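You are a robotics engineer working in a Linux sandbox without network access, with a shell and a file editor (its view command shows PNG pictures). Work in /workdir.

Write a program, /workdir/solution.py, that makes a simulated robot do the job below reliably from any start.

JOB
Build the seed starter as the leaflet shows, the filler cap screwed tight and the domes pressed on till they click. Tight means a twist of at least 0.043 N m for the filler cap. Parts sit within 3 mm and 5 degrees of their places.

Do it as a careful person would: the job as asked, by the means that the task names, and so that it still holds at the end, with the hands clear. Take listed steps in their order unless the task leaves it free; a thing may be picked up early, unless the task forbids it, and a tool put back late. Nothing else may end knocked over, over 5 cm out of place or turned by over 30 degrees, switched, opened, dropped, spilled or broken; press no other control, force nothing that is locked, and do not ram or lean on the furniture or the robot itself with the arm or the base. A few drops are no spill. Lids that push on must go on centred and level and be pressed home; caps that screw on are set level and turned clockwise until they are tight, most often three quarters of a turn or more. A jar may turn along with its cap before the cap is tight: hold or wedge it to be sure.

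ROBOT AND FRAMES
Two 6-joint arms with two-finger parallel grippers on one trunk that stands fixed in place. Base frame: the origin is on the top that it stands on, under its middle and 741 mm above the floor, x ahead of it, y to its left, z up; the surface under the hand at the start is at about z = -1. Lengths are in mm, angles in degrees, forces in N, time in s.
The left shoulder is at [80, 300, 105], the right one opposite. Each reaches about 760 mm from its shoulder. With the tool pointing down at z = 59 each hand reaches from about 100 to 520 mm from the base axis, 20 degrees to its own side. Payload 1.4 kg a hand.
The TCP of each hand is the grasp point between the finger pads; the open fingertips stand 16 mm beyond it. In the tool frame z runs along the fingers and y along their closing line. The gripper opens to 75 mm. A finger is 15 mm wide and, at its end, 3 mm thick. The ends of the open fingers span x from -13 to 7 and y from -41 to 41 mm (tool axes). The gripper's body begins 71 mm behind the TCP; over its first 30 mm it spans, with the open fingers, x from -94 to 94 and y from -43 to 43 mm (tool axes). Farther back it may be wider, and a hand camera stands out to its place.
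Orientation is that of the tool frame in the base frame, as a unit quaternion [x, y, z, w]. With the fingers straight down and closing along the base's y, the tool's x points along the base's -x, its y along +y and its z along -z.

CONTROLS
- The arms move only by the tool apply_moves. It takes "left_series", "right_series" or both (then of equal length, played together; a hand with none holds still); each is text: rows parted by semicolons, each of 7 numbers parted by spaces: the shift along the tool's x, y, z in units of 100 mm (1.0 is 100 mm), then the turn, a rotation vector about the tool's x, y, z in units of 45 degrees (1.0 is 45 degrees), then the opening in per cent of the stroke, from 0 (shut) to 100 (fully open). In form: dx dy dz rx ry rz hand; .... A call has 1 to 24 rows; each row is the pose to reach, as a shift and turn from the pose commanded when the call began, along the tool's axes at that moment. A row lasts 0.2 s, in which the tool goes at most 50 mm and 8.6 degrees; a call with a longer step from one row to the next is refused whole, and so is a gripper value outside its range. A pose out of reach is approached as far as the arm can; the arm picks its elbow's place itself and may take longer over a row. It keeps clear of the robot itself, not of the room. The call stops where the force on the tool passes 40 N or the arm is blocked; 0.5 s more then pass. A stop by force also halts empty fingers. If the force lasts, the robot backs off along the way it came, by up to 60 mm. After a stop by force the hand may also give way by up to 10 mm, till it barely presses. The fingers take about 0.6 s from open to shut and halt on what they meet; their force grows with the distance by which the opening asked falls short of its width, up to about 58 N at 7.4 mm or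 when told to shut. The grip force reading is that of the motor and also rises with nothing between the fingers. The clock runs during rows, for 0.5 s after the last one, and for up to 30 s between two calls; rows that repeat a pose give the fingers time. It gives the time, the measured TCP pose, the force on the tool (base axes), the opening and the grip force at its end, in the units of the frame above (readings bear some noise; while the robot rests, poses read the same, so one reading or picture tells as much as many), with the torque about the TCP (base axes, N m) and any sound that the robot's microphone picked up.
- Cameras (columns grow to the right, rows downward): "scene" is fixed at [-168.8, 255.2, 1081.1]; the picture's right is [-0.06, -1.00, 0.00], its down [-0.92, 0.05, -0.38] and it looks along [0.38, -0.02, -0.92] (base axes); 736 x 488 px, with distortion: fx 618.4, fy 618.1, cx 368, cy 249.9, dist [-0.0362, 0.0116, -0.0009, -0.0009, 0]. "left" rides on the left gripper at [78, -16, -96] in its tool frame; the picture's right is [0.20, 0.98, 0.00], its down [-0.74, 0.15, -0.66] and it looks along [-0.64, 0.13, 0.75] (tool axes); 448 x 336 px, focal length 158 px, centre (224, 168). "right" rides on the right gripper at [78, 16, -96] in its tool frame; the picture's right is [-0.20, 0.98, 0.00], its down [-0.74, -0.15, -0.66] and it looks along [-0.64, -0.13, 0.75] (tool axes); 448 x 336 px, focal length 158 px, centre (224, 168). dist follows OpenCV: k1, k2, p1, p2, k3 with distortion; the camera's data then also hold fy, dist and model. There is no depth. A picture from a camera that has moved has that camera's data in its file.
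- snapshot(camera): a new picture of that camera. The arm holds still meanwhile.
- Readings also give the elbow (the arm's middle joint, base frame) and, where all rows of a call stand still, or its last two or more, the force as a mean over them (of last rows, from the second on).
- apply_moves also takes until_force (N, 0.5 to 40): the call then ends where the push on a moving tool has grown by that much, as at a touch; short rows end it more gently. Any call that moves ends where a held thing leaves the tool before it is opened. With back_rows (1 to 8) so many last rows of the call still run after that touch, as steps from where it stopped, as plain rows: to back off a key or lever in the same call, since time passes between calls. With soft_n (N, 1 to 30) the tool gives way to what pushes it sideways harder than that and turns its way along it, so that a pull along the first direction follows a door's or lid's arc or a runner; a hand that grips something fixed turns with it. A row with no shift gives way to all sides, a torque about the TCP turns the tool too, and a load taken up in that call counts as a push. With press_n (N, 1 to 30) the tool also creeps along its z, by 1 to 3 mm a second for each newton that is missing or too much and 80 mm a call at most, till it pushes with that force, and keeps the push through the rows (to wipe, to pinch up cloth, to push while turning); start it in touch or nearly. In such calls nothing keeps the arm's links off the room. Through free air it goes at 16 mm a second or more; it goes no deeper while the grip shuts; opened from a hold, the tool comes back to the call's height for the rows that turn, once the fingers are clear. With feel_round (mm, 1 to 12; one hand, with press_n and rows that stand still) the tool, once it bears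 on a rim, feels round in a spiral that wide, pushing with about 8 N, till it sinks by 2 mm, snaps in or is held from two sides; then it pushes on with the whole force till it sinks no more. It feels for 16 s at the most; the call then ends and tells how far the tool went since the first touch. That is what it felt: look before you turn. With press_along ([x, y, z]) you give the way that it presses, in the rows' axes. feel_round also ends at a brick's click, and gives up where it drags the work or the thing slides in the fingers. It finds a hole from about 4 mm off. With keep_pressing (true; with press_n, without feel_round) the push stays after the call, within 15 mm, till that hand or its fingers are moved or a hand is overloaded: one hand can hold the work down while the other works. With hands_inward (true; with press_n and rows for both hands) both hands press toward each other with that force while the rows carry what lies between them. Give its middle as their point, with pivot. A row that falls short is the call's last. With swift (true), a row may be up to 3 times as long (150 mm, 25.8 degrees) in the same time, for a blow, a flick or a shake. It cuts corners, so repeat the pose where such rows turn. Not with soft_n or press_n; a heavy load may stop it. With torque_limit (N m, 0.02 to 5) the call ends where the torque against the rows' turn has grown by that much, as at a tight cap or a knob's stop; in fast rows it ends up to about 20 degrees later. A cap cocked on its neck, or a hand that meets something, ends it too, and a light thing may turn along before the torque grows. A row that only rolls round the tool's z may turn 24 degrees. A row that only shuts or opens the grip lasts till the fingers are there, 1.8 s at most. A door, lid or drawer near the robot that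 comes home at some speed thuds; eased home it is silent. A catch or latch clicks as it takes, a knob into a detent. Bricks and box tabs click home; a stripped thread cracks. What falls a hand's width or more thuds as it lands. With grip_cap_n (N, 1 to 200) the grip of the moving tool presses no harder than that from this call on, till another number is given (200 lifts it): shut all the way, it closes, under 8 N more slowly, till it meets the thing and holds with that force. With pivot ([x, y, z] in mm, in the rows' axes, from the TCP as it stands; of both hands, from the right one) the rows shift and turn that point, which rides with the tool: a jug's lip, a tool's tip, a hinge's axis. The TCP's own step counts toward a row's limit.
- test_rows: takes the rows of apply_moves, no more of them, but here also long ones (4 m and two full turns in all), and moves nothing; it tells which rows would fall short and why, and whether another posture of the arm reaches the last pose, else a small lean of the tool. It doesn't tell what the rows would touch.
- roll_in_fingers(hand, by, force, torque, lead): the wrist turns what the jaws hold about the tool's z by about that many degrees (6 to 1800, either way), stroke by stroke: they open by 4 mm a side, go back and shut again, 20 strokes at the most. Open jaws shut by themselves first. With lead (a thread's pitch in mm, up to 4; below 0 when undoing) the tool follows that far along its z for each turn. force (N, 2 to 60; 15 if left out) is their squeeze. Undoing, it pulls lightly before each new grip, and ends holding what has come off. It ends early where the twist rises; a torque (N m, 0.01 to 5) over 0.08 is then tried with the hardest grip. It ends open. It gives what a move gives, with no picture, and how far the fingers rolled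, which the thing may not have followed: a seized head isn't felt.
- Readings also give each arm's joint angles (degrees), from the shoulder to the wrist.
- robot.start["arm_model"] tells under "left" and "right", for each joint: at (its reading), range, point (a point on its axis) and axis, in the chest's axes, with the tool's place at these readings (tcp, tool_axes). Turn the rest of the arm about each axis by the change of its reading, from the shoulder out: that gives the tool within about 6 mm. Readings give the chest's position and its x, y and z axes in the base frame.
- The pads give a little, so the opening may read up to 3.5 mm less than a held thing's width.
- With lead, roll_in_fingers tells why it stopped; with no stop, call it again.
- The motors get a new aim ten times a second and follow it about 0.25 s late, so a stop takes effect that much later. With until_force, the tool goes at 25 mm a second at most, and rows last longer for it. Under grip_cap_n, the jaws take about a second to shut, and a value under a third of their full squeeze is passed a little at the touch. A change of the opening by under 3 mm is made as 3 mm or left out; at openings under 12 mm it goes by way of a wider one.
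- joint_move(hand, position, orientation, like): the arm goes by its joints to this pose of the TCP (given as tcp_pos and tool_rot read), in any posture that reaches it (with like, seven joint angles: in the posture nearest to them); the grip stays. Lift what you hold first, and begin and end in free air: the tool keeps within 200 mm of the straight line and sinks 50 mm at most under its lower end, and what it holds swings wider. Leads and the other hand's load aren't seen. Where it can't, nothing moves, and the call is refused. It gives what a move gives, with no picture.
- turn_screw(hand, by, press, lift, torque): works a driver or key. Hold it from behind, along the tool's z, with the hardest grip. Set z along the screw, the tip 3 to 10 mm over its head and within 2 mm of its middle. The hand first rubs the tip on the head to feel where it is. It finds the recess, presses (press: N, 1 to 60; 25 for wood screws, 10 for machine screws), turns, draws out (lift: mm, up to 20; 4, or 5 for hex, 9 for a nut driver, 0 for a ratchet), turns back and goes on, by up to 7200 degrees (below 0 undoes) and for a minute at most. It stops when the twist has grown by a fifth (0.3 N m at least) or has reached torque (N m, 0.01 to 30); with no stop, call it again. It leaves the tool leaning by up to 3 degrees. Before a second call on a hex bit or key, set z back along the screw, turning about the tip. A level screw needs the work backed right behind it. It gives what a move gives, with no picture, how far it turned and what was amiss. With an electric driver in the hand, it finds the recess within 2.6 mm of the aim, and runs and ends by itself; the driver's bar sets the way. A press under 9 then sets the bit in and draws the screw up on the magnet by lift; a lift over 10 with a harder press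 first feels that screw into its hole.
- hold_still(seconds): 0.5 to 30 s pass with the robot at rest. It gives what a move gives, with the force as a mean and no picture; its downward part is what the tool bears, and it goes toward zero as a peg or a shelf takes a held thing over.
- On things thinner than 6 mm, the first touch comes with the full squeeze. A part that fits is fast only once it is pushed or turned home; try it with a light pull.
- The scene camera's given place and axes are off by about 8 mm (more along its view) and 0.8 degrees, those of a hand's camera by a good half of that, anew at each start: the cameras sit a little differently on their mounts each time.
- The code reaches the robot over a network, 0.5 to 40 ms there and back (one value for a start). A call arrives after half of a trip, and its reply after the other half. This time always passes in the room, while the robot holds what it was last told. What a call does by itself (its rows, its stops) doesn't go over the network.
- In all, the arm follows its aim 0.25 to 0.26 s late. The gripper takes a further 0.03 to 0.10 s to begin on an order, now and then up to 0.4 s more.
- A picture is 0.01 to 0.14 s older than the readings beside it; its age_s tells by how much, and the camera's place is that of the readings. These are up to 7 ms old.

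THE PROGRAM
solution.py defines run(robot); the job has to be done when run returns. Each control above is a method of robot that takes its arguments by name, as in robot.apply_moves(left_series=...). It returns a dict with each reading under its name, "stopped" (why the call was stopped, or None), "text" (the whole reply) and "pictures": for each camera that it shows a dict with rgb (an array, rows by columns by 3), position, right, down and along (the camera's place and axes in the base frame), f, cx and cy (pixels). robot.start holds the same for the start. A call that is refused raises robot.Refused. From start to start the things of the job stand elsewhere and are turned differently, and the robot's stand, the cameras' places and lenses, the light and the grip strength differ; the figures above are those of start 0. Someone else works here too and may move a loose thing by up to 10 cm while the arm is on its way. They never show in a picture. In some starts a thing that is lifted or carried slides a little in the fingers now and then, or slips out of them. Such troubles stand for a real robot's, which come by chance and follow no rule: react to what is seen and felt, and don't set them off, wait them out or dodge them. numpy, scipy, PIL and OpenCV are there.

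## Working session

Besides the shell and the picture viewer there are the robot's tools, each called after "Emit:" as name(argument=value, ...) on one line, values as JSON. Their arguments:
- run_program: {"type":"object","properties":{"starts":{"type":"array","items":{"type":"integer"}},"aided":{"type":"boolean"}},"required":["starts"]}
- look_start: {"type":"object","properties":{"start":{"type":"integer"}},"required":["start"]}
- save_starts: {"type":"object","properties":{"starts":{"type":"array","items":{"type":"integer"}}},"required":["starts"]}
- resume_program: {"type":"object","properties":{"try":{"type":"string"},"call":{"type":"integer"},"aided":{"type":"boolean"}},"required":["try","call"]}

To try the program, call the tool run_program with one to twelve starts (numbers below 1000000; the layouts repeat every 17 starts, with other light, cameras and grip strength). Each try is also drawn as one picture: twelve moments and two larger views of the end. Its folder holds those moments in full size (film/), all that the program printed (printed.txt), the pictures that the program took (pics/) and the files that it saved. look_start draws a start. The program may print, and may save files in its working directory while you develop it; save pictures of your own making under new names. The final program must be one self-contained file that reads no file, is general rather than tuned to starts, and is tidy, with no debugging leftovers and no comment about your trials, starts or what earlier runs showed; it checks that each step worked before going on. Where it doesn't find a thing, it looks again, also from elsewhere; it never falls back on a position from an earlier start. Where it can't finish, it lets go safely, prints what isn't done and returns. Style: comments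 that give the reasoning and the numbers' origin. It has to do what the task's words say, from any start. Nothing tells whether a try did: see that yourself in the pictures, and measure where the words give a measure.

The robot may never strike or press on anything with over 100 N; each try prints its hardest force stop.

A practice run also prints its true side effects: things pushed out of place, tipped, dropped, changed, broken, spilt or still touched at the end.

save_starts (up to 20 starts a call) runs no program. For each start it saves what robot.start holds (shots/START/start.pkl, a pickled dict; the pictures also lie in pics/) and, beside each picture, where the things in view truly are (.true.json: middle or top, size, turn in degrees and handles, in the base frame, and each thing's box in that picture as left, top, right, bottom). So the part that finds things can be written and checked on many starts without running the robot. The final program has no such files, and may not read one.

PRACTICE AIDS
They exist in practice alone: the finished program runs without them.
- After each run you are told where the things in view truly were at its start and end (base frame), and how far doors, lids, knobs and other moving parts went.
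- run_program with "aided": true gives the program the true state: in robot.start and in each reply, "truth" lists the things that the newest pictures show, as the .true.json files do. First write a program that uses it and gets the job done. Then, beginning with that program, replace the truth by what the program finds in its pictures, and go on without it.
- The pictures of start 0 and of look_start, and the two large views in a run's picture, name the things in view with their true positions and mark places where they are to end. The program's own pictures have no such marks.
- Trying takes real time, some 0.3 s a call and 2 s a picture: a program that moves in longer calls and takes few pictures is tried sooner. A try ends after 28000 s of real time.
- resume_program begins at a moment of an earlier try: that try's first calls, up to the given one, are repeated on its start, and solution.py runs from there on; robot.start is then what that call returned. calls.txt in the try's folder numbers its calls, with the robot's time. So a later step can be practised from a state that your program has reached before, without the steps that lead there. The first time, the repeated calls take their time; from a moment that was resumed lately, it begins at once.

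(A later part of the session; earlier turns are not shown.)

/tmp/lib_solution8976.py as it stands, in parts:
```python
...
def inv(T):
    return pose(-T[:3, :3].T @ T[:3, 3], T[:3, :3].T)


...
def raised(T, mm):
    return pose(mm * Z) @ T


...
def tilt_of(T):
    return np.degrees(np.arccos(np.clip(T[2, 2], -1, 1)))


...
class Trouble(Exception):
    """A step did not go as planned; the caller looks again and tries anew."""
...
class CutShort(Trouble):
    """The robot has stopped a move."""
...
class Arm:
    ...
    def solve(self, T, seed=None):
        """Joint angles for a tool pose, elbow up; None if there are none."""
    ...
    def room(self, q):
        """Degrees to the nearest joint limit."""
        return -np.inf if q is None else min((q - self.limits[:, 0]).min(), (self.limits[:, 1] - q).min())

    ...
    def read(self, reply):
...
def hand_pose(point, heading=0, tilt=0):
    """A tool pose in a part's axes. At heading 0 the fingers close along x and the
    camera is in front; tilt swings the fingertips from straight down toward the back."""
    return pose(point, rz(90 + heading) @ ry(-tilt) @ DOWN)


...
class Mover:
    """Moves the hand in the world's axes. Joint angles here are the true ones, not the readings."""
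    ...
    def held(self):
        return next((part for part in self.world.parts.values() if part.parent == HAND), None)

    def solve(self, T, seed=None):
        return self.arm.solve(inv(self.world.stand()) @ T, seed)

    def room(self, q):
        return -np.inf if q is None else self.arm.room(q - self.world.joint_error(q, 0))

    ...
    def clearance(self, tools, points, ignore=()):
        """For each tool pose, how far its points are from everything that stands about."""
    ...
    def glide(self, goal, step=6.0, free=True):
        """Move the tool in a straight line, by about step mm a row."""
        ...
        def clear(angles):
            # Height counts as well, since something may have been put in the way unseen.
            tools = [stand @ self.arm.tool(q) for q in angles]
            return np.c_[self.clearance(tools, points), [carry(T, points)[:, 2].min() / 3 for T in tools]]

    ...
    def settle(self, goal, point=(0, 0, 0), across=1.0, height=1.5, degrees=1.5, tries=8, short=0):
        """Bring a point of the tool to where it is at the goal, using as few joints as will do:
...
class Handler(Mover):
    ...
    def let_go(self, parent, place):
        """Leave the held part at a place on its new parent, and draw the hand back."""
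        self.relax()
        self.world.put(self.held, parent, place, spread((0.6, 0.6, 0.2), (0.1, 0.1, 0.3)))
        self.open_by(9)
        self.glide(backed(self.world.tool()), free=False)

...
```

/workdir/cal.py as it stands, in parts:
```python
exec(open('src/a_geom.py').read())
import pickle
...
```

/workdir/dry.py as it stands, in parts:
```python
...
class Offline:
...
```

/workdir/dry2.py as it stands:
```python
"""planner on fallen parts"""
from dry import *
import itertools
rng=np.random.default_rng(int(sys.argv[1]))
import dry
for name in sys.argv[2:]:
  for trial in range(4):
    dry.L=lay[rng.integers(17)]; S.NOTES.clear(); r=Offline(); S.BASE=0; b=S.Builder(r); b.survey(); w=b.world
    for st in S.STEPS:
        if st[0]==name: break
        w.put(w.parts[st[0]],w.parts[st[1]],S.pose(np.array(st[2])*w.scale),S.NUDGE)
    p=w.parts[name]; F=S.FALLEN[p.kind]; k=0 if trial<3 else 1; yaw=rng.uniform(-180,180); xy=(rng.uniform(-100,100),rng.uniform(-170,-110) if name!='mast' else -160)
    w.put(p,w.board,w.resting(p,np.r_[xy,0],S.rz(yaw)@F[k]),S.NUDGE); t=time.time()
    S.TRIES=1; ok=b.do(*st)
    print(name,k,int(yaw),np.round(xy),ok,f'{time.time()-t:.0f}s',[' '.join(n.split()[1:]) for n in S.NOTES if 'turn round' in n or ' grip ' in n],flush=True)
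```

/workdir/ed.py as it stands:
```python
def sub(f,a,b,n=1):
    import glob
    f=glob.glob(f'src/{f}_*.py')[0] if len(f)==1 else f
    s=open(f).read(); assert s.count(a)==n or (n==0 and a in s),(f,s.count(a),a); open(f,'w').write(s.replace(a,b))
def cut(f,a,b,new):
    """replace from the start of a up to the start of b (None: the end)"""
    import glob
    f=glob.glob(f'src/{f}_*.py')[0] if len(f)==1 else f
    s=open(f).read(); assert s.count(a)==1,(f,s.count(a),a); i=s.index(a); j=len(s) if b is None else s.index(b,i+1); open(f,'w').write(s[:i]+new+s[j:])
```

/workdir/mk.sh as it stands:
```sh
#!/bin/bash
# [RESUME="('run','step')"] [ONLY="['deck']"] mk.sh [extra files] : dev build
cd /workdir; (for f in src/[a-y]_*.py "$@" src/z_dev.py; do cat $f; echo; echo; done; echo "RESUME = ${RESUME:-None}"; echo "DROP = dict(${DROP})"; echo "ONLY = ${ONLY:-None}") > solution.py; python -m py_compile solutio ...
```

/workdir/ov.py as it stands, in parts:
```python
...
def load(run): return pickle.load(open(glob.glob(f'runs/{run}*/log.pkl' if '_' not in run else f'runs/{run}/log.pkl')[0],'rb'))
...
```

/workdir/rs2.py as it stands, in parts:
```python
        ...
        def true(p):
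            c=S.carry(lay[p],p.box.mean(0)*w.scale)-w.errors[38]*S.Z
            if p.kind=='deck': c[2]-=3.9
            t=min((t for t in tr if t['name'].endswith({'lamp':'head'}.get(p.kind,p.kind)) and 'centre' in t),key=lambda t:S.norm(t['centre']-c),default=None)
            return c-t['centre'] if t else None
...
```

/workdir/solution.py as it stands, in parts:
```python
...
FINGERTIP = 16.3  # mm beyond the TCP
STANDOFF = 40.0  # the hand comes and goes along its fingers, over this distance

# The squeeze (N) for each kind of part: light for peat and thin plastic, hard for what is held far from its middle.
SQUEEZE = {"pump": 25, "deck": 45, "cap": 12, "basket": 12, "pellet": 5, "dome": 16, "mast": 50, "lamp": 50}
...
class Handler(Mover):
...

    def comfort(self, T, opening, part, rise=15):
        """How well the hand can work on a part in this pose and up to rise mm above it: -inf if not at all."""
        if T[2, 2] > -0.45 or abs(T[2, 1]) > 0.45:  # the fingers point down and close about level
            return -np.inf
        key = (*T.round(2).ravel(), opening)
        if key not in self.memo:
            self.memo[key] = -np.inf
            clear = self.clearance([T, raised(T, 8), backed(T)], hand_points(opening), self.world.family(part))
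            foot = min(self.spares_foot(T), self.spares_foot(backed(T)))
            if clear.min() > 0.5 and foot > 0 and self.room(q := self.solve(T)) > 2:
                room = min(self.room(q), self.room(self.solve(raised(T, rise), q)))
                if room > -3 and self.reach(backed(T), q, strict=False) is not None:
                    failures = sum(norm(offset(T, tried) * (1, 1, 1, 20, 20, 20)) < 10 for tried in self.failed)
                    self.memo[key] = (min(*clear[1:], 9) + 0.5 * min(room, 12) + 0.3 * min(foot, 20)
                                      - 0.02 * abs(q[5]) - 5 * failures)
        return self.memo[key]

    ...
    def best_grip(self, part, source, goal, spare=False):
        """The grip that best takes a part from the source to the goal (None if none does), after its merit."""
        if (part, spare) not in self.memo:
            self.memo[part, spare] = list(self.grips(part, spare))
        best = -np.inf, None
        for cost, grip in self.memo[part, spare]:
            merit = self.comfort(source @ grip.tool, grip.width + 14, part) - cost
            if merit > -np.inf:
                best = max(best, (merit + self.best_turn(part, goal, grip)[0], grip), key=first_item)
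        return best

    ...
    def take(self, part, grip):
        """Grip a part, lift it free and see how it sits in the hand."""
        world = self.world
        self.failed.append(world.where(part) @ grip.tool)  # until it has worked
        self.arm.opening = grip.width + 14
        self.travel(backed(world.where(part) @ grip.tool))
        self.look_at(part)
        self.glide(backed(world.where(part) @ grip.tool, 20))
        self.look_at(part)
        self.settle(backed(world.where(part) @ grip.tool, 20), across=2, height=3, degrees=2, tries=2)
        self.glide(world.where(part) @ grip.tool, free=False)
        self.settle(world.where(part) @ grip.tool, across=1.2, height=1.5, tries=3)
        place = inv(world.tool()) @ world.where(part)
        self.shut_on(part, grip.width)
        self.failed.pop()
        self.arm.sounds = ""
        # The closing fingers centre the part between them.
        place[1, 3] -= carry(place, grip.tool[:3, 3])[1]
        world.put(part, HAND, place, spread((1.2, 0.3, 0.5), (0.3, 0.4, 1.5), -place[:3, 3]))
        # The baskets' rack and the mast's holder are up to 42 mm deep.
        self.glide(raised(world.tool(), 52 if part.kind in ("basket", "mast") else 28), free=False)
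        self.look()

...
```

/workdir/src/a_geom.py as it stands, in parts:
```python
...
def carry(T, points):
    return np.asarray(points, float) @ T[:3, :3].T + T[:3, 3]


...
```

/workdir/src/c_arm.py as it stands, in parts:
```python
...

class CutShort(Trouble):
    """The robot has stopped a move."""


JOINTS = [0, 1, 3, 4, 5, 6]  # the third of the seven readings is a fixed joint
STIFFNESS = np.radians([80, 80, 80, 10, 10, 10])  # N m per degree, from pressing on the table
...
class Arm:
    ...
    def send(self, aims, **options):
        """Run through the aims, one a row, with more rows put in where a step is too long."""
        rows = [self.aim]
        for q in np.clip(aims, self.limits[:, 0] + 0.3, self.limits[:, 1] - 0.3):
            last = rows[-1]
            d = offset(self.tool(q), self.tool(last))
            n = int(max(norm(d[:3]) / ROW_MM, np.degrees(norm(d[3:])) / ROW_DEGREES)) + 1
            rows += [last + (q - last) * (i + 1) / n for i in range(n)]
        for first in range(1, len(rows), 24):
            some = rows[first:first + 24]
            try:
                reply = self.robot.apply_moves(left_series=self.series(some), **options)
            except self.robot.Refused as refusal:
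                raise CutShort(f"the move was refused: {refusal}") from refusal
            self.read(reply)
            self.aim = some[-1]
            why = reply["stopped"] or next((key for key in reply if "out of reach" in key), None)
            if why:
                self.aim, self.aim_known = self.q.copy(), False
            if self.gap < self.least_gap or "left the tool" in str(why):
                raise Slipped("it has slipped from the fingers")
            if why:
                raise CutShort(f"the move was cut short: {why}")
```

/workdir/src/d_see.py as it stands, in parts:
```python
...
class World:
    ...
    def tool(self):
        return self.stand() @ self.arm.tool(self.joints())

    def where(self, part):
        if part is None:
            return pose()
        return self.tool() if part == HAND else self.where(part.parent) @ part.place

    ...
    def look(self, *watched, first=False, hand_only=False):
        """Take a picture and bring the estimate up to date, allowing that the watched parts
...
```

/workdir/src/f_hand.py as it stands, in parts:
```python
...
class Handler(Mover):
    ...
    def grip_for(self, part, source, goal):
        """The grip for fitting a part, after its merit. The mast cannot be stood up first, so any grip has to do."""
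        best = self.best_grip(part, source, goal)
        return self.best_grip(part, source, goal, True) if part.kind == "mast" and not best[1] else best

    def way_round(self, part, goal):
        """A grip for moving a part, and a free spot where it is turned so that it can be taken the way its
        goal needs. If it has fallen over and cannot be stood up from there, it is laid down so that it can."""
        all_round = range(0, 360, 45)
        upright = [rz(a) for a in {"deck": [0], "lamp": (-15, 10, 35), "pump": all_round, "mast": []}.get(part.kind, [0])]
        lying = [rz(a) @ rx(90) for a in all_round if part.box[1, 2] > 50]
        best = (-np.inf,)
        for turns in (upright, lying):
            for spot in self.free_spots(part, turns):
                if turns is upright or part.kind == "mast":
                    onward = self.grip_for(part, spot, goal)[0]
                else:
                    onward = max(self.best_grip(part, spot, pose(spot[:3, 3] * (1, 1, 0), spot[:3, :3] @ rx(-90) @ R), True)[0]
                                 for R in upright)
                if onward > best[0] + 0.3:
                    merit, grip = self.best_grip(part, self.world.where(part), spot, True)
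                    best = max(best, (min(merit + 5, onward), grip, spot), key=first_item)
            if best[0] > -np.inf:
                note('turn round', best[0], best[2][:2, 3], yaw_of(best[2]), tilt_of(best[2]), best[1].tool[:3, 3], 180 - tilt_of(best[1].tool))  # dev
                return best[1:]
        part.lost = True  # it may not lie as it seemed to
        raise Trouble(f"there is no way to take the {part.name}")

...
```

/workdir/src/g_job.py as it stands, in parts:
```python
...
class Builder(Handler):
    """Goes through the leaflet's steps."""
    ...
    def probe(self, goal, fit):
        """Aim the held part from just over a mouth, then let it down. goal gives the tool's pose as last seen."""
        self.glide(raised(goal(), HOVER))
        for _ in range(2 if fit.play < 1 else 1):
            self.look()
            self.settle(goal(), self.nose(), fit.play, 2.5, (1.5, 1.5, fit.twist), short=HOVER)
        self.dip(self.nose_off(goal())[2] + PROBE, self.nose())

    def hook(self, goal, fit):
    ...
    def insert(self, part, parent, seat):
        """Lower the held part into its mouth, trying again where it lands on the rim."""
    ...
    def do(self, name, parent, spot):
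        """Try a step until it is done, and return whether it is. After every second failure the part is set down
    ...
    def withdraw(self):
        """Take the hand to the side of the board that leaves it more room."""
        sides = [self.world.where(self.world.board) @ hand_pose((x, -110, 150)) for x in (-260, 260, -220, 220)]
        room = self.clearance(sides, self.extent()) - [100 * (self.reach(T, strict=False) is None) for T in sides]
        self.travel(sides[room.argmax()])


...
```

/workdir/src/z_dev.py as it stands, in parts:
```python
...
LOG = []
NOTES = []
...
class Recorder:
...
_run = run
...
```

```bash
cd /workdir && cat > /tmp/e.py <<'EOF'
from ed import *
sub('f','''{"deck": [0], "lamp": (-15, 10, 35), "pump": all_round, "mast": []}.get''','''{"lamp": (-15, 10, 35), "pump": all_round}.get''')
sub('f','''        for turns in (upright, lying):
''','''        for turns in (lying, upright) if part.kind == "mast" else (upright, lying):
''')
sub('f','''The mast cannot be stood up first, so any grip has to do.''','''The mast hardly stands by itself, so any grip will do.''')
sub('f','''        self.look()
        self.glide(raised(spot, -3)''','''        self.look()
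        if part.kind == "mast":  # it topples from 3.4 degrees on
            self.settle(raised(spot, 15) @ inv(part.place), across=6, height=6, degrees=0.8)
        self.glide(raised(spot, -3)''')
EOF
PYTHONPATH=. python /tmp/e.py &&  DROP="mast=0.45,lamp=0.6" RESUME="('027_start52','mast')" ./mk.sh
```

```text
(no output)
```

Emit:
resume_program(try="027_start52", call=383, aided=true)

```text
start 52: the program ran to its end; ended at 1064 s after 149 calls; force stops 0; side effects: none; picture: runs/033_start52/film.png
truly, at the start (base frame, mm): mini pump middle [202.0, 606.0, 39.0], turned -87.0 degrees; pod deck middle [222.0, 422.0, 23.0], turned -87.0 degrees; yellow pod basket middle [219.0, 241.0, 36.0], turned -87.0 degrees; peat pellet middle [311.0, 245.0, 36.0], turned -87.0 degrees; purple pod basket middle [222.0, 177.0, 36.0], turned -87.0 degrees; peat pellet middle [314.0, 181.0, 36.0], turned -87.0 degrees; orange pod basket middle [225.0, 113.0, 36.0], turned -87.0 degrees; peat pellet middle [317.0, 117.0, 36.0], turned -87.0 degrees; lamp mast middle [397.0, 615.0, 105.0], turned -87.0 degrees; lamp head middle [295.0, 702.0, 21.0], turned -177.0 degrees; filler cap middle [289.0, 610.0, 15.0], turned -87.0 degrees; pod dome middle [404.0, 250.0, 23.0], turned -87.0 degrees; pod dome middle [407.0, 185.0, 23.0], turned -87.0 degrees; pod dome middle [410.0, 121.0, 23.0], turned -87.0 degrees; planter tank middle [373.0, 429.0, 44.0], turned -87.0 degrees; potting board middle [308.0, 426.0, 24.0], turned -87.0 degrees
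truly, at the end (base frame, mm): pod deck middle [361.0, 428.0, 90.0], turned -87.0 degrees; yellow pod basket middle [358.0, 514.0, 74.0], turned -153.0 degrees; peat pellet middle [358.0, 513.0, 79.0], turned -36.0 degrees; purple pod basket middle [361.0, 454.0, 74.0], turned 49.0 degrees; peat pellet middle [361.0, 454.0, 79.0], turned -26.0 degrees; orange pod basket middle [363.0, 392.0, 74.0], turned 2.0 degrees; peat pellet middle [362.0, 392.0, 79.0], turned -25.0 degrees; lamp mast middle [422.0, 492.0, 64.0], turned -87.0 degrees; lamp head middle [295.0, 702.0, 21.0], turned -177.0 degrees; filler cap middle [365.0, 335.0, 101.0], turned 68.0 degrees; pod dome middle [358.0, 514.0, 110.0], turned 77.0 degrees; pod dome middle [361.0, 454.0, 110.0], turned -28.0 degrees; pod dome middle [363.0, 392.0, 110.0], turned 15.0 degrees; linen napkin middle [353.0, -94.0, 16.0], its own corners [[374.0, -79.0, -1.0], [395.0, -175.0, 2.0], [415.0, -169.0, 20.0], [359.0, 40.0, -1.0]], 28% lying open; potting board middle [308.0, 426.0, 24.0], turned -87.0 degrees; guest tray leaflet middle [602.0, -111.0, 132.0], turned -87.0 degrees
mast: let fall for practice
mast: the mast is not where it was
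mast: there is no way to take the mast
mast: there is no way to take the mast
mast: there is no way to take the mast
mast: there is no way to take the mast
Not fitted: mast, lamp
149 calls 61 pics 390 s cpu 102
```

```bash
cd /workdir && grep -v -E 'guess|settle|touch|slid|half|upright|\] at |sighted' runs/033_start52/notes.txt | cut -c1-130 | tail -n +8 | head -70
```

```text
[15] mast: let fall for practice
[17] ===== mast call 400
[19] look#4 0.82
[21] look#5 0.84
[23] look#6 0.84 yellow basket:49/0.70/0.22
[25] look#7 0.86
[27] look#8 0.84 tank:69/0.62/0.08
[29] look#9 0.80 tank:33/0.39/0.13 orange basket:46/0.59/0.28
[31] look#10 0.85 orange basket:43/0.87/0.34
[33] look#11 0.79 tank:107/0.64/0.32 yellow basket:34/0.71/0.18
[35] look#12 0.79 tank:78/0.66/0.29
[37] look#13 0.82
[39] look#14 0.87
[41] look#15 0.82 tank:57/0.49/0.15
[43] look#16 0.77 tank:95/0.59/0.33 yellow basket:20/0.67/0.19
[45] look#17 0.82
[47] look#18 0.79 tank:47/0.28/0.24
[49] look#19 0.86
[51] look#20 0.84 tank:97/0.65/0.17 orange basket:50/0.70/0.28
[53] look#21 0.79 tank:45/0.31/0.20
[55] look#22 0.79 mast:37/0.25/0.50 | err [ 42.8 -41.6 -20.6] true 422 490 64 tilt 59 yaw -87
[58] look#23 0.85 tank:75/0.65/0.19 mast:29/0.41/0.50 | err [ 43.1 -41.3 -21.3] true 422 490 64 tilt 59 yaw -87
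[58] turn round 36.71 [186.3 591.4] -87.30 0.03 [  0.    3.  149.6] 22.00
[60] realign mast 0.27 0.47 0.52 [-8.5 -1.4  2.8 -0.4 -0.1  3.7]
[60] look#24 0.47 tank:24/0.32/0.44 mast:26/0.33/0.50 deck:134/0.25/0.72 yellow basket:21/0.20/0.55 purple basket:54/0.39/0.48 | e
[60] mast: the mast is not where it was
[62] ===== mast call 445
[64] look#25 0.84 orange basket:35/0.80/0.32
[66] look#26 0.81 tank:44/0.30/0.17
[68] look#27 0.78 mast:40/0.28/0.50 | err [ 42.5 -43.2 -22. ] true 422 492 64 tilt 60 yaw -87
[71] look#28 0.86 tank:73/0.77/0.15 mast:30/0.43/0.50 | err [ 41.9 -43.5 -21.7] true 422 492 64 tilt 60 yaw -87
[71] mast: there is no way to take the mast
[73] ===== mast call 456
[75] look#29 0.84
[77] look#30 0.81 tank:44/0.32/0.17
[79] look#31 0.77 mast:41/0.20/0.50 | err [ 39.5 -46.3 -19.4] true 422 492 64 tilt 60 yaw -87
[82] look#32 0.86 tank:74/0.79/0.15 | err [ 39.6 -46.3 -20. ] true 422 492 64 tilt 60 yaw -87
[82] mast: there is no way to take the mast
[84] ===== mast call 467
[86] look#33 0.84
[88] look#34 0.81 tank:43/0.32/0.19
[90] look#35 0.76 yellow basket:22/0.80/0.31
[92] look#36 0.84 tank:43/0.34/0.08
[94] look#37 0.84
[96] look#38 0.86
[98] look#39 0.77 tank:44/0.36/0.10 yellow basket:27/0.65/0.30 orange basket:40/0.64/0.23
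[100] look#40 0.82 tank:67/0.53/0.20
[102] look#41 0.77
[104] look#42 0.82 tank:51/0.31/0.10
[106] look#43 0.84
[108] look#44 0.83
[110] look#45 0.82
[112] look#46 0.78 tank:51/0.24/0.16
[114] look#47 0.77
[116] look#48 0.79 yellow basket:35/0.83/0.28
[118] look#49 0.79 tank:46/0.36/0.07
[120] look#50 0.78 tank:41/0.55/0.32
[122] look#51 0.82
[124] look#52 0.87
[126] look#53 0.84
[128] look#54 0.82
[130] look#55 0.79 tank:49/0.35/0.22 | err [-131.7  258.8  -59.6] true 422 492 64 tilt 60 yaw -87
[133] look#56 0.85 tank:93/0.61/0.14 | err [-131.7  258.7  -59.6] true 422 492 64 tilt 60 yaw -87
[133] mast: there is no way to take the mast
[135] ===== mast call 518
[137] look#57 0.83
[139] look#58 0.81
[141] look#59 0.83
[143] look#60 0.79 tank:48/0.36/0.22 | err [-129.2  249.   -49. ] true 422 492 64 tilt 60 yaw -87
[146] look#61 0.85 tank:95/0.63/0.16 | err [-129.2  248.8  -48.9] true 422 492 64 tilt 60 yaw -87
```

```bash
cd /workdir && grep "=====" runs/027_start52/notes.txt | grep dome; cat > /tmp/x.py <<'EOF'
_press = Builder.press
Builder.press = lambda b, point, most: most > 25 and _press(b, point, most)
EOF
ONLY="['dome']" RESUME="('027_start52','dome 1')" ./mk.sh /tmp/x.py
```

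```text
[291] ===== dome 1 call 291
[323] ===== dome 2 call 323
[349] ===== dome 3 call 349
```

Emit:
resume_program(try="027_start52", call=291, aided=true)

```text
start 52: the program ran to its end; ended at 734 s after 107 calls; force stops 0; side effects: none; picture: runs/034_start52/film.png
truly, at the start (base frame, mm): mini pump middle [202.0, 606.0, 39.0], turned -87.0 degrees; pod deck middle [222.0, 422.0, 23.0], turned -87.0 degrees; yellow pod basket middle [219.0, 241.0, 36.0], turned -87.0 degrees; peat pellet middle [311.0, 245.0, 36.0], turned -87.0 degrees; purple pod basket middle [222.0, 177.0, 36.0], turned -87.0 degrees; peat pellet middle [314.0, 181.0, 36.0], turned -87.0 degrees; orange pod basket middle [225.0, 113.0, 36.0], turned -87.0 degrees; peat pellet middle [317.0, 117.0, 36.0], turned -87.0 degrees; lamp mast middle [397.0, 615.0, 105.0], turned -87.0 degrees; lamp head middle [295.0, 702.0, 21.0], turned -177.0 degrees; filler cap middle [289.0, 610.0, 15.0], turned -87.0 degrees; pod dome middle [404.0, 250.0, 23.0], turned -87.0 degrees; pod dome middle [407.0, 185.0, 23.0], turned -87.0 degrees; pod dome middle [410.0, 121.0, 23.0], turned -87.0 degrees; planter tank middle [373.0, 429.0, 44.0], turned -87.0 degrees; potting board middle [308.0, 426.0, 24.0], turned -87.0 degrees
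truly, at the end (base frame, mm): pod deck middle [361.0, 428.0, 90.0], turned -88.0 degrees; yellow pod basket middle [358.0, 513.0, 74.0], turned -152.0 degrees; peat pellet middle [358.0, 512.0, 79.0], turned -44.0 degrees; purple pod basket middle [360.0, 454.0, 74.0], turned 47.0 degrees; peat pellet middle [359.0, 454.0, 79.0], turned -27.0 degrees; orange pod basket middle [362.0, 392.0, 74.0], turned 2.0 degrees; peat pellet middle [362.0, 391.0, 79.0], turned -25.0 degrees; lamp mast middle [397.0, 615.0, 105.0], turned -87.0 degrees; lamp head middle [295.0, 702.0, 21.0], turned -177.0 degrees; filler cap middle [365.0, 335.0, 101.0], turned 67.0 degrees; pod dome middle [358.0, 513.0, 110.0], turned 78.0 degrees; pod dome middle [360.0, 454.0, 110.0], turned 76.0 degrees; pod dome middle [362.0, 392.0, 110.0], turned -86.0 degrees; linen napkin middle [353.0, -94.0, 16.0], its own corners [[374.0, -79.0, -1.0], [395.0, -175.0, 2.0], [415.0, -169.0, 20.0], [359.0, 40.0, -1.0]], 28% lying open; potting board middle [308.0, 426.0, 24.0], turned -87.0 degrees; guest tray leaflet middle [602.0, -111.0, 132.0], turned -87.0 degrees
The seed starter is built.
107 calls 27 pics 224 s cpu 18
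```

```bash
cd /workdir && grep -v -E 'guess|settle|\] at |sighted' runs/034_start52/notes.txt | cut -c1-130 | head -80
```

```text
[0] ===== dome 1 call 291
[0] grip 38.09 [  10.    18.3  105.7   60.4   80.  -107.5]
[3] look#1 0.83 | err [ 0.3 -0.4 -0.8] true 404 250 23 tilt 0 yaw -87
[5] look#2 0.82 | err [ 0.4 -0.4 -0.8] true 404 250 23 tilt 0 yaw -87
[10] look#3 0.82 dome 1:41/0.95/0.89 | err [ 0.6 -0.3 -0.8] true 403 249 51 tilt 0 yaw -87
[10] in hand [-0.8  0.3 -1.5 -0.3 -0.2  0.4] 45.10
[13] look#4 0.86 dome 1:44/0.84/0.86 | err [ 0.   0.3 -0.8] true 356 514 138 tilt 0 yaw 78
[15] look#5 0.85 dome 1:44/0.79/0.84 | err [ 0.2  0.4 -0.7] true 356 514 123 tilt 0 yaw 77
[20] look#6 0.86 dome 1:43/0.81/0.83 | err [ 0.3  0.7 -0.7] true 357 513 123 tilt 1 yaw 80
[25] look#7 0.85 dome 1:44/0.72/0.82 | err [ 0.1  0.3 -0.7] true 358 513 111 tilt 2 yaw 78
[25] probe -4.71 [-1.3  0.1  4. ]
[25] lowered -2.08 [-1.3  0.1  4. ]
[30] realign dome 1 0.78 0.92 1.00 [ 1.4  1.  -4.9 -0.6  0.4 -0.2]
[30] look#8 0.87 | err [-0.5 -0.9  1.3] true 357 513 111 tilt 0 yaw 78
[35] press 10 [-0.6 -0.1 12. ]
[36] EXTRA apply_moves {'heard': 'snap'}
[36] press 15 [ 1.5  0.8 20.2]
[39] look#9 0.86 | err [-0.5  0.2 -1.1] true 358 513 110 tilt 0 yaw 78
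[39] sits 0.83 0.26 0.00
[39] ===== dome 2 call 330
[39] grip 39.60 [ 23.3  27.8  93.2  60.2  89.3 -49. ]
[42] look#10 0.86 | err [-0.1  0.4 -0.8] true 407 185 23 tilt 0 yaw -87
[44] look#11 0.85 | err [ 0.1  0.6 -0.8] true 407 185 23 tilt 0 yaw -87
[49] realign board 0.91 1.00 1.15 [-7.1  0.8 -0.6  0.   0.2  1.3]
[49] look#12 0.85 dome 2:41/0.93/0.88 | err [ 0.9  0.3 -0.9] true 405 186 50 tilt 0 yaw -88
[49] in hand [ 0.7  0.2 -0.2 -0.3 -0.2  0.3] 44.00
[52] look#13 0.87 dome 2:41/0.82/0.80 | err [-0.7  0.  -0.6] true 360 454 136 tilt 0 yaw 78
[54] look#14 0.86 dome 2:41/0.87/0.83 | err [-0.6 -0.3 -0.2] true 362 455 124 tilt 0 yaw 77
[58] look#15 0.87 dome 2:41/0.90/0.83 | err [-0.6 -0.3 -0.3] true 361 454 124 tilt 1 yaw 76
[61] look#16 0.86 dome 2:41/0.87/0.84 | err [-0.6 -0.  -0.9] true 361 454 112 tilt 2 yaw 76
[61] probe -3.90 [0.8 0.9 1.2]
[61] lowered -1.27 [0.8 0.9 1.2]
[66] realign dome 2 0.67 0.95 0.97 [ 0.1 -0.7 -4.1  0.8  1.5  2.8]
[66] look#17 0.87 | err [-0.2 -1.2  1.4] true 361 454 111 tilt 0 yaw 77
[69] EXTRA apply_moves {'heard': 'snap'}
[69] press 10 [ 2.2  1.4 17.5]
[72] look#18 0.87 yellow basket:26/0.71/0.16 | err [-0.6  0.3 -1.1] true 360 454 110 tilt 0 yaw 76
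[72] sits 0.80 0.40 0.00
[72] ===== dome 3 call 363
[72] grip 41.18 [27.  37.7 77.7 65.8 89.3 -0.4]
[75] look#19 0.93 | err [-0.3 -0.4 -0.9] true 410 121 23 tilt 0 yaw -87
[77] look#20 0.91 | err [-0.2 -0.4 -0.9] true 410 121 23 tilt 0 yaw -87
[83] look#21 0.93 dome 3:42/0.97/0.84 | err [ 0.7 -0.1 -1.7] true 406 122 46 tilt 1 yaw -88
[83] in hand [ 0.5  0.5  0.8  0.5 -0.7 -0.2] 45.30
[85] look#22 0.88 dome 3:43/0.91/0.85 | err [ 0.4 -0.1 -1.5] true 358 395 136 tilt 1 yaw -87
[87] look#23 0.88 dome 3:44/0.95/0.84 | err [ 0.2 -0.2 -1.2] true 363 393 122 tilt 0 yaw -88
[92] look#24 0.87 dome 3:44/0.94/0.85 | err [ 0.1 -0.  -1.1] true 362 392 124 tilt 0 yaw -88
[94] look#25 0.86 dome 3:44/0.86/0.84 | err [-0.  -0.2 -1.2] true 363 392 111 tilt 2 yaw -88
[94] probe -5.05 [-1.3  1.4  2.1]
[94] lowered -2.42 [-1.3  1.4  2.1]
[99] look#26 0.88 orange basket:44/0.77/0.35 | err [-0.5  0.4  1.2] true 362 392 111 tilt 0 yaw -86
[102] press 10 [-1.3 -0.4 11.7]
[103] EXTRA apply_moves {'heard': 'snap'}
[103] press 15 [ 0.3 -0.9 18.9]
[106] look#27 0.87 orange basket:43/0.66/0.23 | err [ 0.5  0.  -1.3] true 362 392 110 tilt 0 yaw -86
[106] sits 0.77 0.15 0.00
```

```bash
cd /workdir && cat dryall.sh; cat dry.py 2>/dev/null | head -70; python - <<'EOF'
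import json,glob
for s in range(17):
    f=glob.glob(f'shots/{s}/pics/*scene*.true.json') or glob.glob(f'shots/{s}/*scene*.true.json')
    t=json.load(open(f[0])); t=t['things'] if isinstance(t,dict) else t
    o=[]
    for k in('potting board','planter tank','seed starter leaflet','guest tray leaflet'):
        x=[a for a in t if a['name']==k]
        o.append((x[0]['centre'],x[0]['yaw'],x[0].get('size',[0])[0]) if x else None)
    print(s,*o[:2],o[3] and o[3][0], sorted({a['name'] for a in t if not any(w in a['name'] for w in 'pod peat lamp pump cap tank potting seed'.split())}))
EOF
```

```text
export OMP_NUM_THREADS=1 OPENBLAS_NUM_THREADS=1; (python dry.py 0 1 2 3 4 5 6 7 8 >/tmp/a.txt 2>&1 & python dry.py 9 10 11 12 13 14 15 16 > /tmp/b.txt 2>&1; wait); cat /tmp/a.txt /tmp/b.txt | grep -v -E 'is built|calls' | uniq | sed "s/turn round/tr/g; s/route //g; s/'//g" | cut -c1-200 | head -30
"""dry run of the planner on an ideal arm"""
import sys,time,pickle,numpy as np
import solution as S
from ov import load
start=load('015_start1')[0]; lay=np.load('layouts.npy')
class Offline:
    Refused=KeyError
    def __init__(s): s.start=start; s.a=S.Arm(s); s.q=s.a.q.copy(); s.aim=s.q.copy(); s.gap=75; s.rows=0
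    def go(s,aim):
        s.aim=aim; l=s.a.lag(s.q,1); s.q=np.clip(s.q,aim-l,aim+l)
    def reply(s):
        T=s.a.tool(s.q)
        return {'left_joint angles':np.insert(s.q,2,0),'left_tcp_pos':T[:3,3],'left_tool_rot':S.Rotation.from_matrix(T[:3,:3]).as_quat(),'left_finger_gap':s.gap,'left_force':[0,0,0],'left_moment':[0,0,0],'stopped':None}
    def joint_move(s,like,**k): s.go(np.array(like)[S.JOINTS]); return s.reply()
    def apply_moves(s,left_series,**k):
        T=s.a.tool(s.aim)
        for r in left_series.split(';'):
            v=np.array(r.split(),float); s.go(s.a.solve(T@S.pose(v[:3]*100,S.turn(np.radians(v[3:6]*45))),s.aim)); s.rows+=1
        s.gap=max(v[6]*.75,W[0] if v[6]==0 else 0)
        return s.reply()
W=[0]
_shut=S.Handler.shut_on
def shut(m,p,width): W[0]=width; _shut(m,p,width)
S.Handler.shut_on=shut
S.Builder.press=lambda b,*a: setattr(b.arm,"sounds","snap") or True
S.TIGHT=-1; S.Mover.push=lambda *a,**k: None
_la=S.Handler.look_at
def la(m,p):
    if p.kind=='cap' and p.parent is not m.world.board: p.place[2,3]=18
    _la(m,p)
S.Handler.look_at=la
def look(w,*a,first=False,**k):
    if first:
        cx,cy,z,yaw,k=L; k*=240/250; d=np.zeros(len(w.doubt)); d[42]=k-w.scale; w.shift(d)
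        w.board.place=S.pose((cx,cy,0),S.rz(yaw))@S.pose((0,-11.6*k,0)); w.errors[38]=-z
    for p in w.parts.values(): p.shown=50; p.edge_match=p.colour_match=1.
    return 1.
S.World.look=look
S.say=lambda *a: (S.note(*a), print(*a) if ':' in str(a[0]) else 0)
for s in map(int,sys.argv[1:] if __name__=='__main__' else []):
    L=lay[s]; S.LOG.clear(); S.NOTES.clear(); r=Offline(); S.run(r)
    print(s,r.rows,min(float(n.split()[2]) for n in S.NOTES if ' grip ' in n),[n[:22] for n in S.NOTES if 'turn round' in n or 'route' in n])
    open('/tmp/notes.txt','w').write('\n'.join(S.NOTES))
0 None ([364.0, 316.0, 43.0], -94.0, 239.0) [527.0, -247.0, 132.0] ['guest tray leaflet']
1 ([308.0, 426.0, 24.0], -87.0, 682.0) ([373.0, 429.0, 44.0], -87.0, 244.0) None []
2 ([293.0, 426.0, 19.0], -86.0, 700.0) ([360.0, 431.0, 40.0], -86.0, 250.0) None []
3 ([283.0, 435.0, 15.0], -83.0, 664.0) ([346.0, 443.0, 35.0], -83.0, 237.0) None []
4 ([334.0, 324.0, 20.0], -96.0, 696.0) ([400.0, 317.0, 41.0], -96.0, 249.0) None []
5 ([257.0, 378.0, 23.0], -85.0, 668.0) ([321.0, 384.0, 43.0], -85.0, 239.0) None []
6 ([298.0, 345.0, 18.0], -91.0, 655.0) ([360.0, 344.0, 37.0], -91.0, 234.0) None []
7 ([277.0, 387.0, 25.0], -89.0, 696.0) ([343.0, 389.0, 46.0], -89.0, 249.0) [557.0, -157.0, 132.0] ['guest tray leaflet']
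8 None ([358.0, 320.0, 40.0], -94.0, 245.0) [526.0, -248.0, 127.0] ['guest tray leaflet']
9 ([287.0, 335.0, 21.0], -89.0, 652.0) ([349.0, 336.0, 40.0], -89.0, 233.0) None []
10 None ([343.0, 333.0, 36.0], -90.0, 233.0) [546.0, -219.0, 125.0] ['guest tray leaflet']
11 ([284.0, 415.0, 20.0], -84.0, 685.0) ([348.0, 422.0, 40.0], -84.0, 245.0) None ['linen napkin']
12 ([293.0, 429.0, 22.0], -87.0, 661.0) ([356.0, 432.0, 42.0], -87.0, 236.0) None ['linen napkin']
13 ([291.0, 407.0, 23.0], -87.0, 691.0) ([357.0, 411.0, 44.0], -87.0, 247.0) None ['linen napkin']
14 None ([353.0, 330.0, 43.0], -94.0, 245.0) [520.0, -236.0, 130.0] ['guest tray leaflet']
15 ([312.0, 339.0, 24.0], -92.0, 677.0) ([377.0, 336.0, 45.0], -92.0, 242.0) None []
16 ([308.0, 403.0, 20.0], -87.0, 695.0) ([374.0, 406.0, 40.0], -87.0, 248.0) None []
```

```bash
cd /workdir && cat > /tmp/e.py <<'EOF'
from ed import *
sub('c','''class CutShort(Trouble):
    """The robot has stopped a move."""


''','')
sub('c','raise CutShort(f"the move was refused','raise Trouble(f"the move was refused')
sub('c','raise CutShort(f"the move was cut','raise Trouble(f"the move was cut')
sub('g','''        """Take the hand to the side of the board that leaves it more room."""
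        sides = [self.world.where(self.world.board) @ hand_pose((x, -110, 150)) for x in (-260, 260, -220, 220)]
''','''        """Take the hand, empty, to the side of the board that leaves it more room."""
        world = self.world
        if self.held:  # it could not be brought to a free spot, so it is lowered onto what is under it
            points = carry(self.held.place, self.held.points * world.scale)
            gaps = self.clearance([raised(world.tool(), -mm) for mm in range(400)], points)
            self.glide(raised(world.tool(), -np.argmax(gaps < 1)), step=4, free=False)
            self.let_go(world.board, inv(world.where(world.board)) @ world.where(self.held))
        sides = [world.where(world.board) @ hand_pose((x, -110, 150)) for x in (-260, 260, -220, 220)]
''')
s=open('src/a_geom.py').read()
open('src/a_geom.py','w').write('''"""Builds the seed starter in the leaflet's order: pump, deck, filler cap, baskets, pellets, domes, mast, lamp head.

The fits leave under a millimetre of play, while the arm's readings are off by
several millimetres and degrees. So the left arm works by its hand camera: the
kit's shapes and the fingers are matched with every picture, and one estimate
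keeps the parts' poses and the arm's errors in the same axes (World). The soft
joints are steered one by one, with their friction allowed for (Arm, Mover).
Each step is checked by depth, twist or click and by a last look; if it has
failed, the part is sought and taken anew from where it lies (Handler, Builder).
"""

'''+s)
EOF
PYTHONPATH=. python /tmp/e.py && ./mk.sh && cp layouts.npy /tmp/lay_bak.npy && sed -e "s/lay=np.load('layouts.npy')/lay=np.load('layouts.npy'); lay=np.vstack([lay,[[x,y,lay[1,2],a,k] for x,y,a,k in [(312,310,-92,1.04),(312,450,-82,1.04),(410,305,-97,1.04),(400,450,-84,1.04),(315,330,-86,.97),(405,400,-92,.97),(330,460,-88,1),(385,300,-90,1)]]])/" dry.py > dry2.py && python -c "
import numpy as np; print(np.load('layouts.npy')[:3])"; export OMP_NUM_THREADS=1 OPENBLAS_NUM_THREADS=1; (python dry2.py 17 18 19 20 >/tmp/a.txt 2>&1 & python dry2.py 21 22 23 24 > /tmp/b.txt 2>&1; wait); cat /tmp/a.txt /tmp/b.txt | grep -v -E 'is built|calls' | uniq | sed "s/turn round/tr/g; s/route //g; s/'//g" | cut -c1-200 | head -30
```

```text
[[363.76772447 316.43110945   7.62960181 -94.10805311   0.99505974]
 [372.94397887 428.86080877   7.69591291 -87.22254314   1.01601242]
 [359.84555834 430.79973655   2.83828936 -85.65740911   1.04248392]]
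deck: there is no way to take the deck
back (most recent call last): | File "/workdir/solution.py", line 2144, in run | File "/workdir/solution.py", line 2027, in run | File "/workdir/solution.py", line 2137, in <lambda> | File "/workdir/s
17 266 40.56 []
18 2057 37.46 [[177] tr 40.48]
19 1983 38.81 [[171] tr 41.01]
lamp: the pose is out of reach
Not fitted: lamp
20 2037 37.92 [[173] tr 40.61]
deck: there is no way to take the deck
back (most recent call last): | File "/workdir/solution.py", line 2144, in run | File "/workdir/solution.py", line 2027, in run | File "/workdir/solution.py", line 2137, in <lambda> | File "/workdir/s
21 262 40.68 []
22 2018 37.94 [[176] tr 40.31]
23 2063 37.96 [[177] tr 39.92, [188] by None]
24 1921 36.64 [[167] tr 41.03]
```

```bash
cd /workdir && python - <<'EOF'
import re
s=open('dry2.py').read()
s=re.sub(r'in \[\(312,310.*\(385,300,-90,1\)\]','in [(325,310,-92,1.04),(335,320,-90,1.04),(322,375,-86,1.04),(385,440,-84,1.04),(400,450,-84,1.04),(328,330,-90,.97),(340,310,-94,1.04),(400,390,-88,1.05)]',s)
open('dry2.py','w').write(s)
EOF
export OMP_NUM_THREADS=1 OPENBLAS_NUM_THREADS=1; (python dry2.py 17 18 19 20 >/tmp/a.txt 2>&1 & python dry2.py 22 23 24 > /tmp/b.txt 2>&1; wait); cat /tmp/a.txt /tmp/b.txt | grep -v -E 'is built|calls|most recent' | uniq | sed "s/turn round/tr/g; s/route //g; s/'//g" | cut -c1-200 | head -30; python dry2.py 21 > /dev/null; grep -A14 -m1 '===== lamp' /tmp/notes.txt | grep -v settle | cut -c1-150;  grep -B8 -m1 'out of reach' /tmp/notes.txt | cut -c1-150
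```

```text
deck: there is no way to take the deck
17 262 40.62 []
deck: there is no way to take the deck
18 260 40.67 []
19 2056 33.93 [[27] by None, [181] tr 40.70]
mast: the pose is out of reach
20 2040 38.52 [[165] tucked, [165] by None, [175] tr 40.47]
22 2057 40.29 [[21] tr 41.02 , [26] by None, [183] tr 40.60]
23 2145 38.93 [[21] tr 40.99 , [26] by None, [191] tr 40.88]
24 2013 38.02 [[172] tr 40.91]
[173] ===== lamp call 173
[173] turn round 40.61 [224.8 481.8] -74.00 0.00 [ 33.6 -29.6  18.8] 12.00
[175] at lamp 50 1.00 1.00
[176] at lamp 50 1.00 1.00
[179] in hand [0.  0.  0.1 0.  0.  0. ] 38.54
[184] grip 40.60 [-52.  -14.3 144.4  17.5  68.8 -29.8]
[186] at lamp 50 1.00 1.00
[187] at lamp 50 1.00 1.00
[190] in hand [ 0. -0. -0. -0. -0. -0.] 28.95
[192] lamp: the pose is out of reach
[192] further the pose is out of reach
[177] settle True 0 [ 0.   0.  -0.1 -0.   0.  -0. ] -> [ 0.   0.  -0.1 -0.   0.  -0. ]
[179] in hand [0.  0.  0.1 0.  0.  0. ] 38.54
[184] grip 40.60 [-52.  -14.3 144.4  17.5  68.8 -29.8]
[186] at lamp 50 1.00 1.00
[187] at lamp 50 1.00 1.00
[187] settle True 0 [ 0.  0. -0.  0.  0.  0.] -> [ 0.  0. -0.  0.  0.  0.]
[188] settle True 0 [ 0.   0.1  0.   0.  -0.   0. ] -> [ 0.   0.1  0.   0.  -0.   0. ]
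[190] in hand [ 0. -0. -0. -0. -0. -0.] 28.95
[192] lamp: the pose is out of reach
```

```bash
cd /workdir && python - <<'EOF'
import json,glob
for s in (0,17,1,18,2,19):
    f=glob.glob(f'shots/{s}/pics/*scene*.true.json') or glob.glob(f'shots/{s}/*scene*.true.json')
    t=json.load(open(f[0])); t=t['things'] if isinstance(t,dict) else t
    print(s,[(a['centre'],a['size']) for a in t if a['name'] in('planter tank',)])
EOF
python - <<'EOF'
import pickle,glob
for d in sorted(glob.glob('/workdir/runs/02[57]_*')):
    import zlib
    st=pickle.load(open(d+'/state.pkl','rb'))[1]
    import sys; sys.path.insert(0,'/workdir')
    s=pickle.loads(zlib.decompress(st['cap'][1])); n=int(d.split('start')[1]); print(n%17,round(s['world']['errors'][42]*250,1),end=' | ')
EOF
```

```text
0 [([364.0, 316.0, 43.0], [239.0, 127.0, 72.0])]
17 [([364.0, 316.0, 43.0], [239.0, 127.0, 72.0])]
1 [([373.0, 429.0, 44.0], [244.0, 130.0, 73.0])]
18 [([373.0, 429.0, 44.0], [244.0, 130.0, 73.0])]
2 [([360.0, 431.0, 40.0], [250.0, 133.0, 75.0])]
19 [([360.0, 431.0, 40.0], [250.0, 133.0, 75.0])]
2 250.1 | 3 237.6 | 4 249.4 | 5 239.3 | 6 234.6 | 7 248.8 | 8 246.2 | 11 245.2 | 9 233.7 | 10 233.3 | 12 236.4 | 14 245.2 | 15 242.0 | 16 248.3 | 0 239.4 | 1 244.0 | 
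```

```bash
cd /workdir && cat > /tmp/t.py <<'EOF'
import sys,traceback; sys.argv=['x']
from dry2 import *
_r=S.Mover.reach
def reach(m,T,seed=None,strict=True):
    try: return _r(m,T,seed,strict)
    except S.Trouble:
        print([f.name for f in traceback.extract_stack()[-6:-1]],T[:3,3],S.tilt_of(T),m.solve(T,seed),m.solve(T),seed, m.arm.limits.T); raise SystemExit
S.Mover.reach=reach
import dry2
for s in (20,21):
    dry2.L=lay[s]; S.LOG.clear(); S.NOTES.clear(); r=Offline()
    try: S._run(S.Recorder(r)) if setattr(S,'BASE',0) is None else 0
    except SystemExit: pass
EOF
PYTHONPATH=.:$PYTHONPATH python /tmp/t.py
```

```text
['_dev_fit', 'fit', 'fetch', 'take', 'glide'] [398.2 632.4 193.9] 152.01591496245126 None None [-47.7  39.3  35.8  81.2  71.7 -38.1] [[-148.  -39.    2.  -88.    2. -118.]
 [ 173.  118.  175.   88.  178.  118.]]
['_dev_insert', 'insert', 'hook', 'probe', 'glide'] [462.1 450.1 257.3] 152.78330025493952 None None [-18.8  22.7  47.   76.7  90.4 -15.4] [[-148.  -39.    2.  -88.    2. -118.]
 [ 173.  118.  175.   88.  178.  118.]]
```

```bash
cd /workdir && cat > /tmp/e.py <<'EOF'
from ed import *
sub('f','''        best = -np.inf, None
        for cost, grip in self.memo[part, spare]:
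            merit = self.comfort(source @ grip.tool, grip.width + 14, part) - cost
''','''        best = -np.inf, None
        rise = HIGH_LIFT if part.kind == "mast" else 15  # the mast has no room to lean until it is out of its holder
        for cost, grip in self.memo[part, spare]:
            merit = self.comfort(source @ grip.tool, grip.width + 14, part, rise) - cost
''')
sub('f','def comfort(self, T, opening, part, rise=15):','def comfort(self, T, opening, part, rise):')
sub('f','''        # The baskets' rack and the mast's holder are up to 42 mm deep.
        self.glide(raised(world.tool(), 52 if part.kind in ("basket", "mast") else 28), free=False)
''','''        self.glide(raised(world.tool(), HIGH_LIFT if part.kind in ("basket", "mast") else LIFT), free=False)
''')
sub('f','''STANDOFF = 40.0  # the hand comes and goes along its fingers, over this distance
''','''STANDOFF = 40.0  # the hand comes and goes along its fingers, over this distance
LIFT, HIGH_LIFT = 28, 52  # the pellets' tray is 20 mm deep, the baskets' rack and the mast's holder up to 42 mm
''')
EOF
PYTHONPATH=. python /tmp/e.py && ./mk.sh && grep -n "comfort(" src/*.py && OMP_NUM_THREADS=1 python dry2.py 20 && bash dryall.sh; python -m pyflakes solution.py 2>&1 | head
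```

```text
src/f_hand.py:57:    def comfort(self, T, opening, part, rise):
src/f_hand.py:77:        return max([(self.comfort(T @ grip.tool, grip.width + 8, part, 5), T) for T in turned], key=first_item)
src/f_hand.py:96:            merit = self.comfort(source @ grip.tool, grip.width + 14, part, rise) - cost
The seed starter is built.
202 calls 0 pics 12 s cpu 12
20 2012 38.52 ['[174] turn round 40.47']
0 1954 35.29 [[170] tr 40.76]
1 2041 37.88 [[175] tr 40.35, [186] by None]
2 2041 38.51 [[176] tr 40.66]
3 2033 39.28 [[174] tr 40.44]
4 1984 38.75 [[173] tr 40.95]
5 2007 35.14 [[27] by None, [178] tr 40.53]
6 1964 37.35 [[173] tr 40.64]
7 2044 37.74 [[179] tr 40.65]
8 2009 34.6 [[177] tr 40.82]
9 2052 40.25 [[21] tr 41.09 , [26] by None, [182] tr 40.67]
10 2062 40.25 [[21] tr 41.05 , [26] by None, [184] tr 40.64]
11 2034 37.77 [[176] tr 40.61]
12 2012 38.5 [[174] tr 40.40]
13 2011 37.75 [[174] tr 40.64]
14 2022 35.9 [[179] tr 40.74]
15 1987 38.14 [[174] tr 40.80]
16 2023 38.51 [[175] tr 40.73]
python3.13: No module named pyflakes
```

```bash
cd /workdir && ./mk.sh && df -h /workdir | tail -1
```

```text
/dev/vda        252G  5.7G   76G   8% /
```

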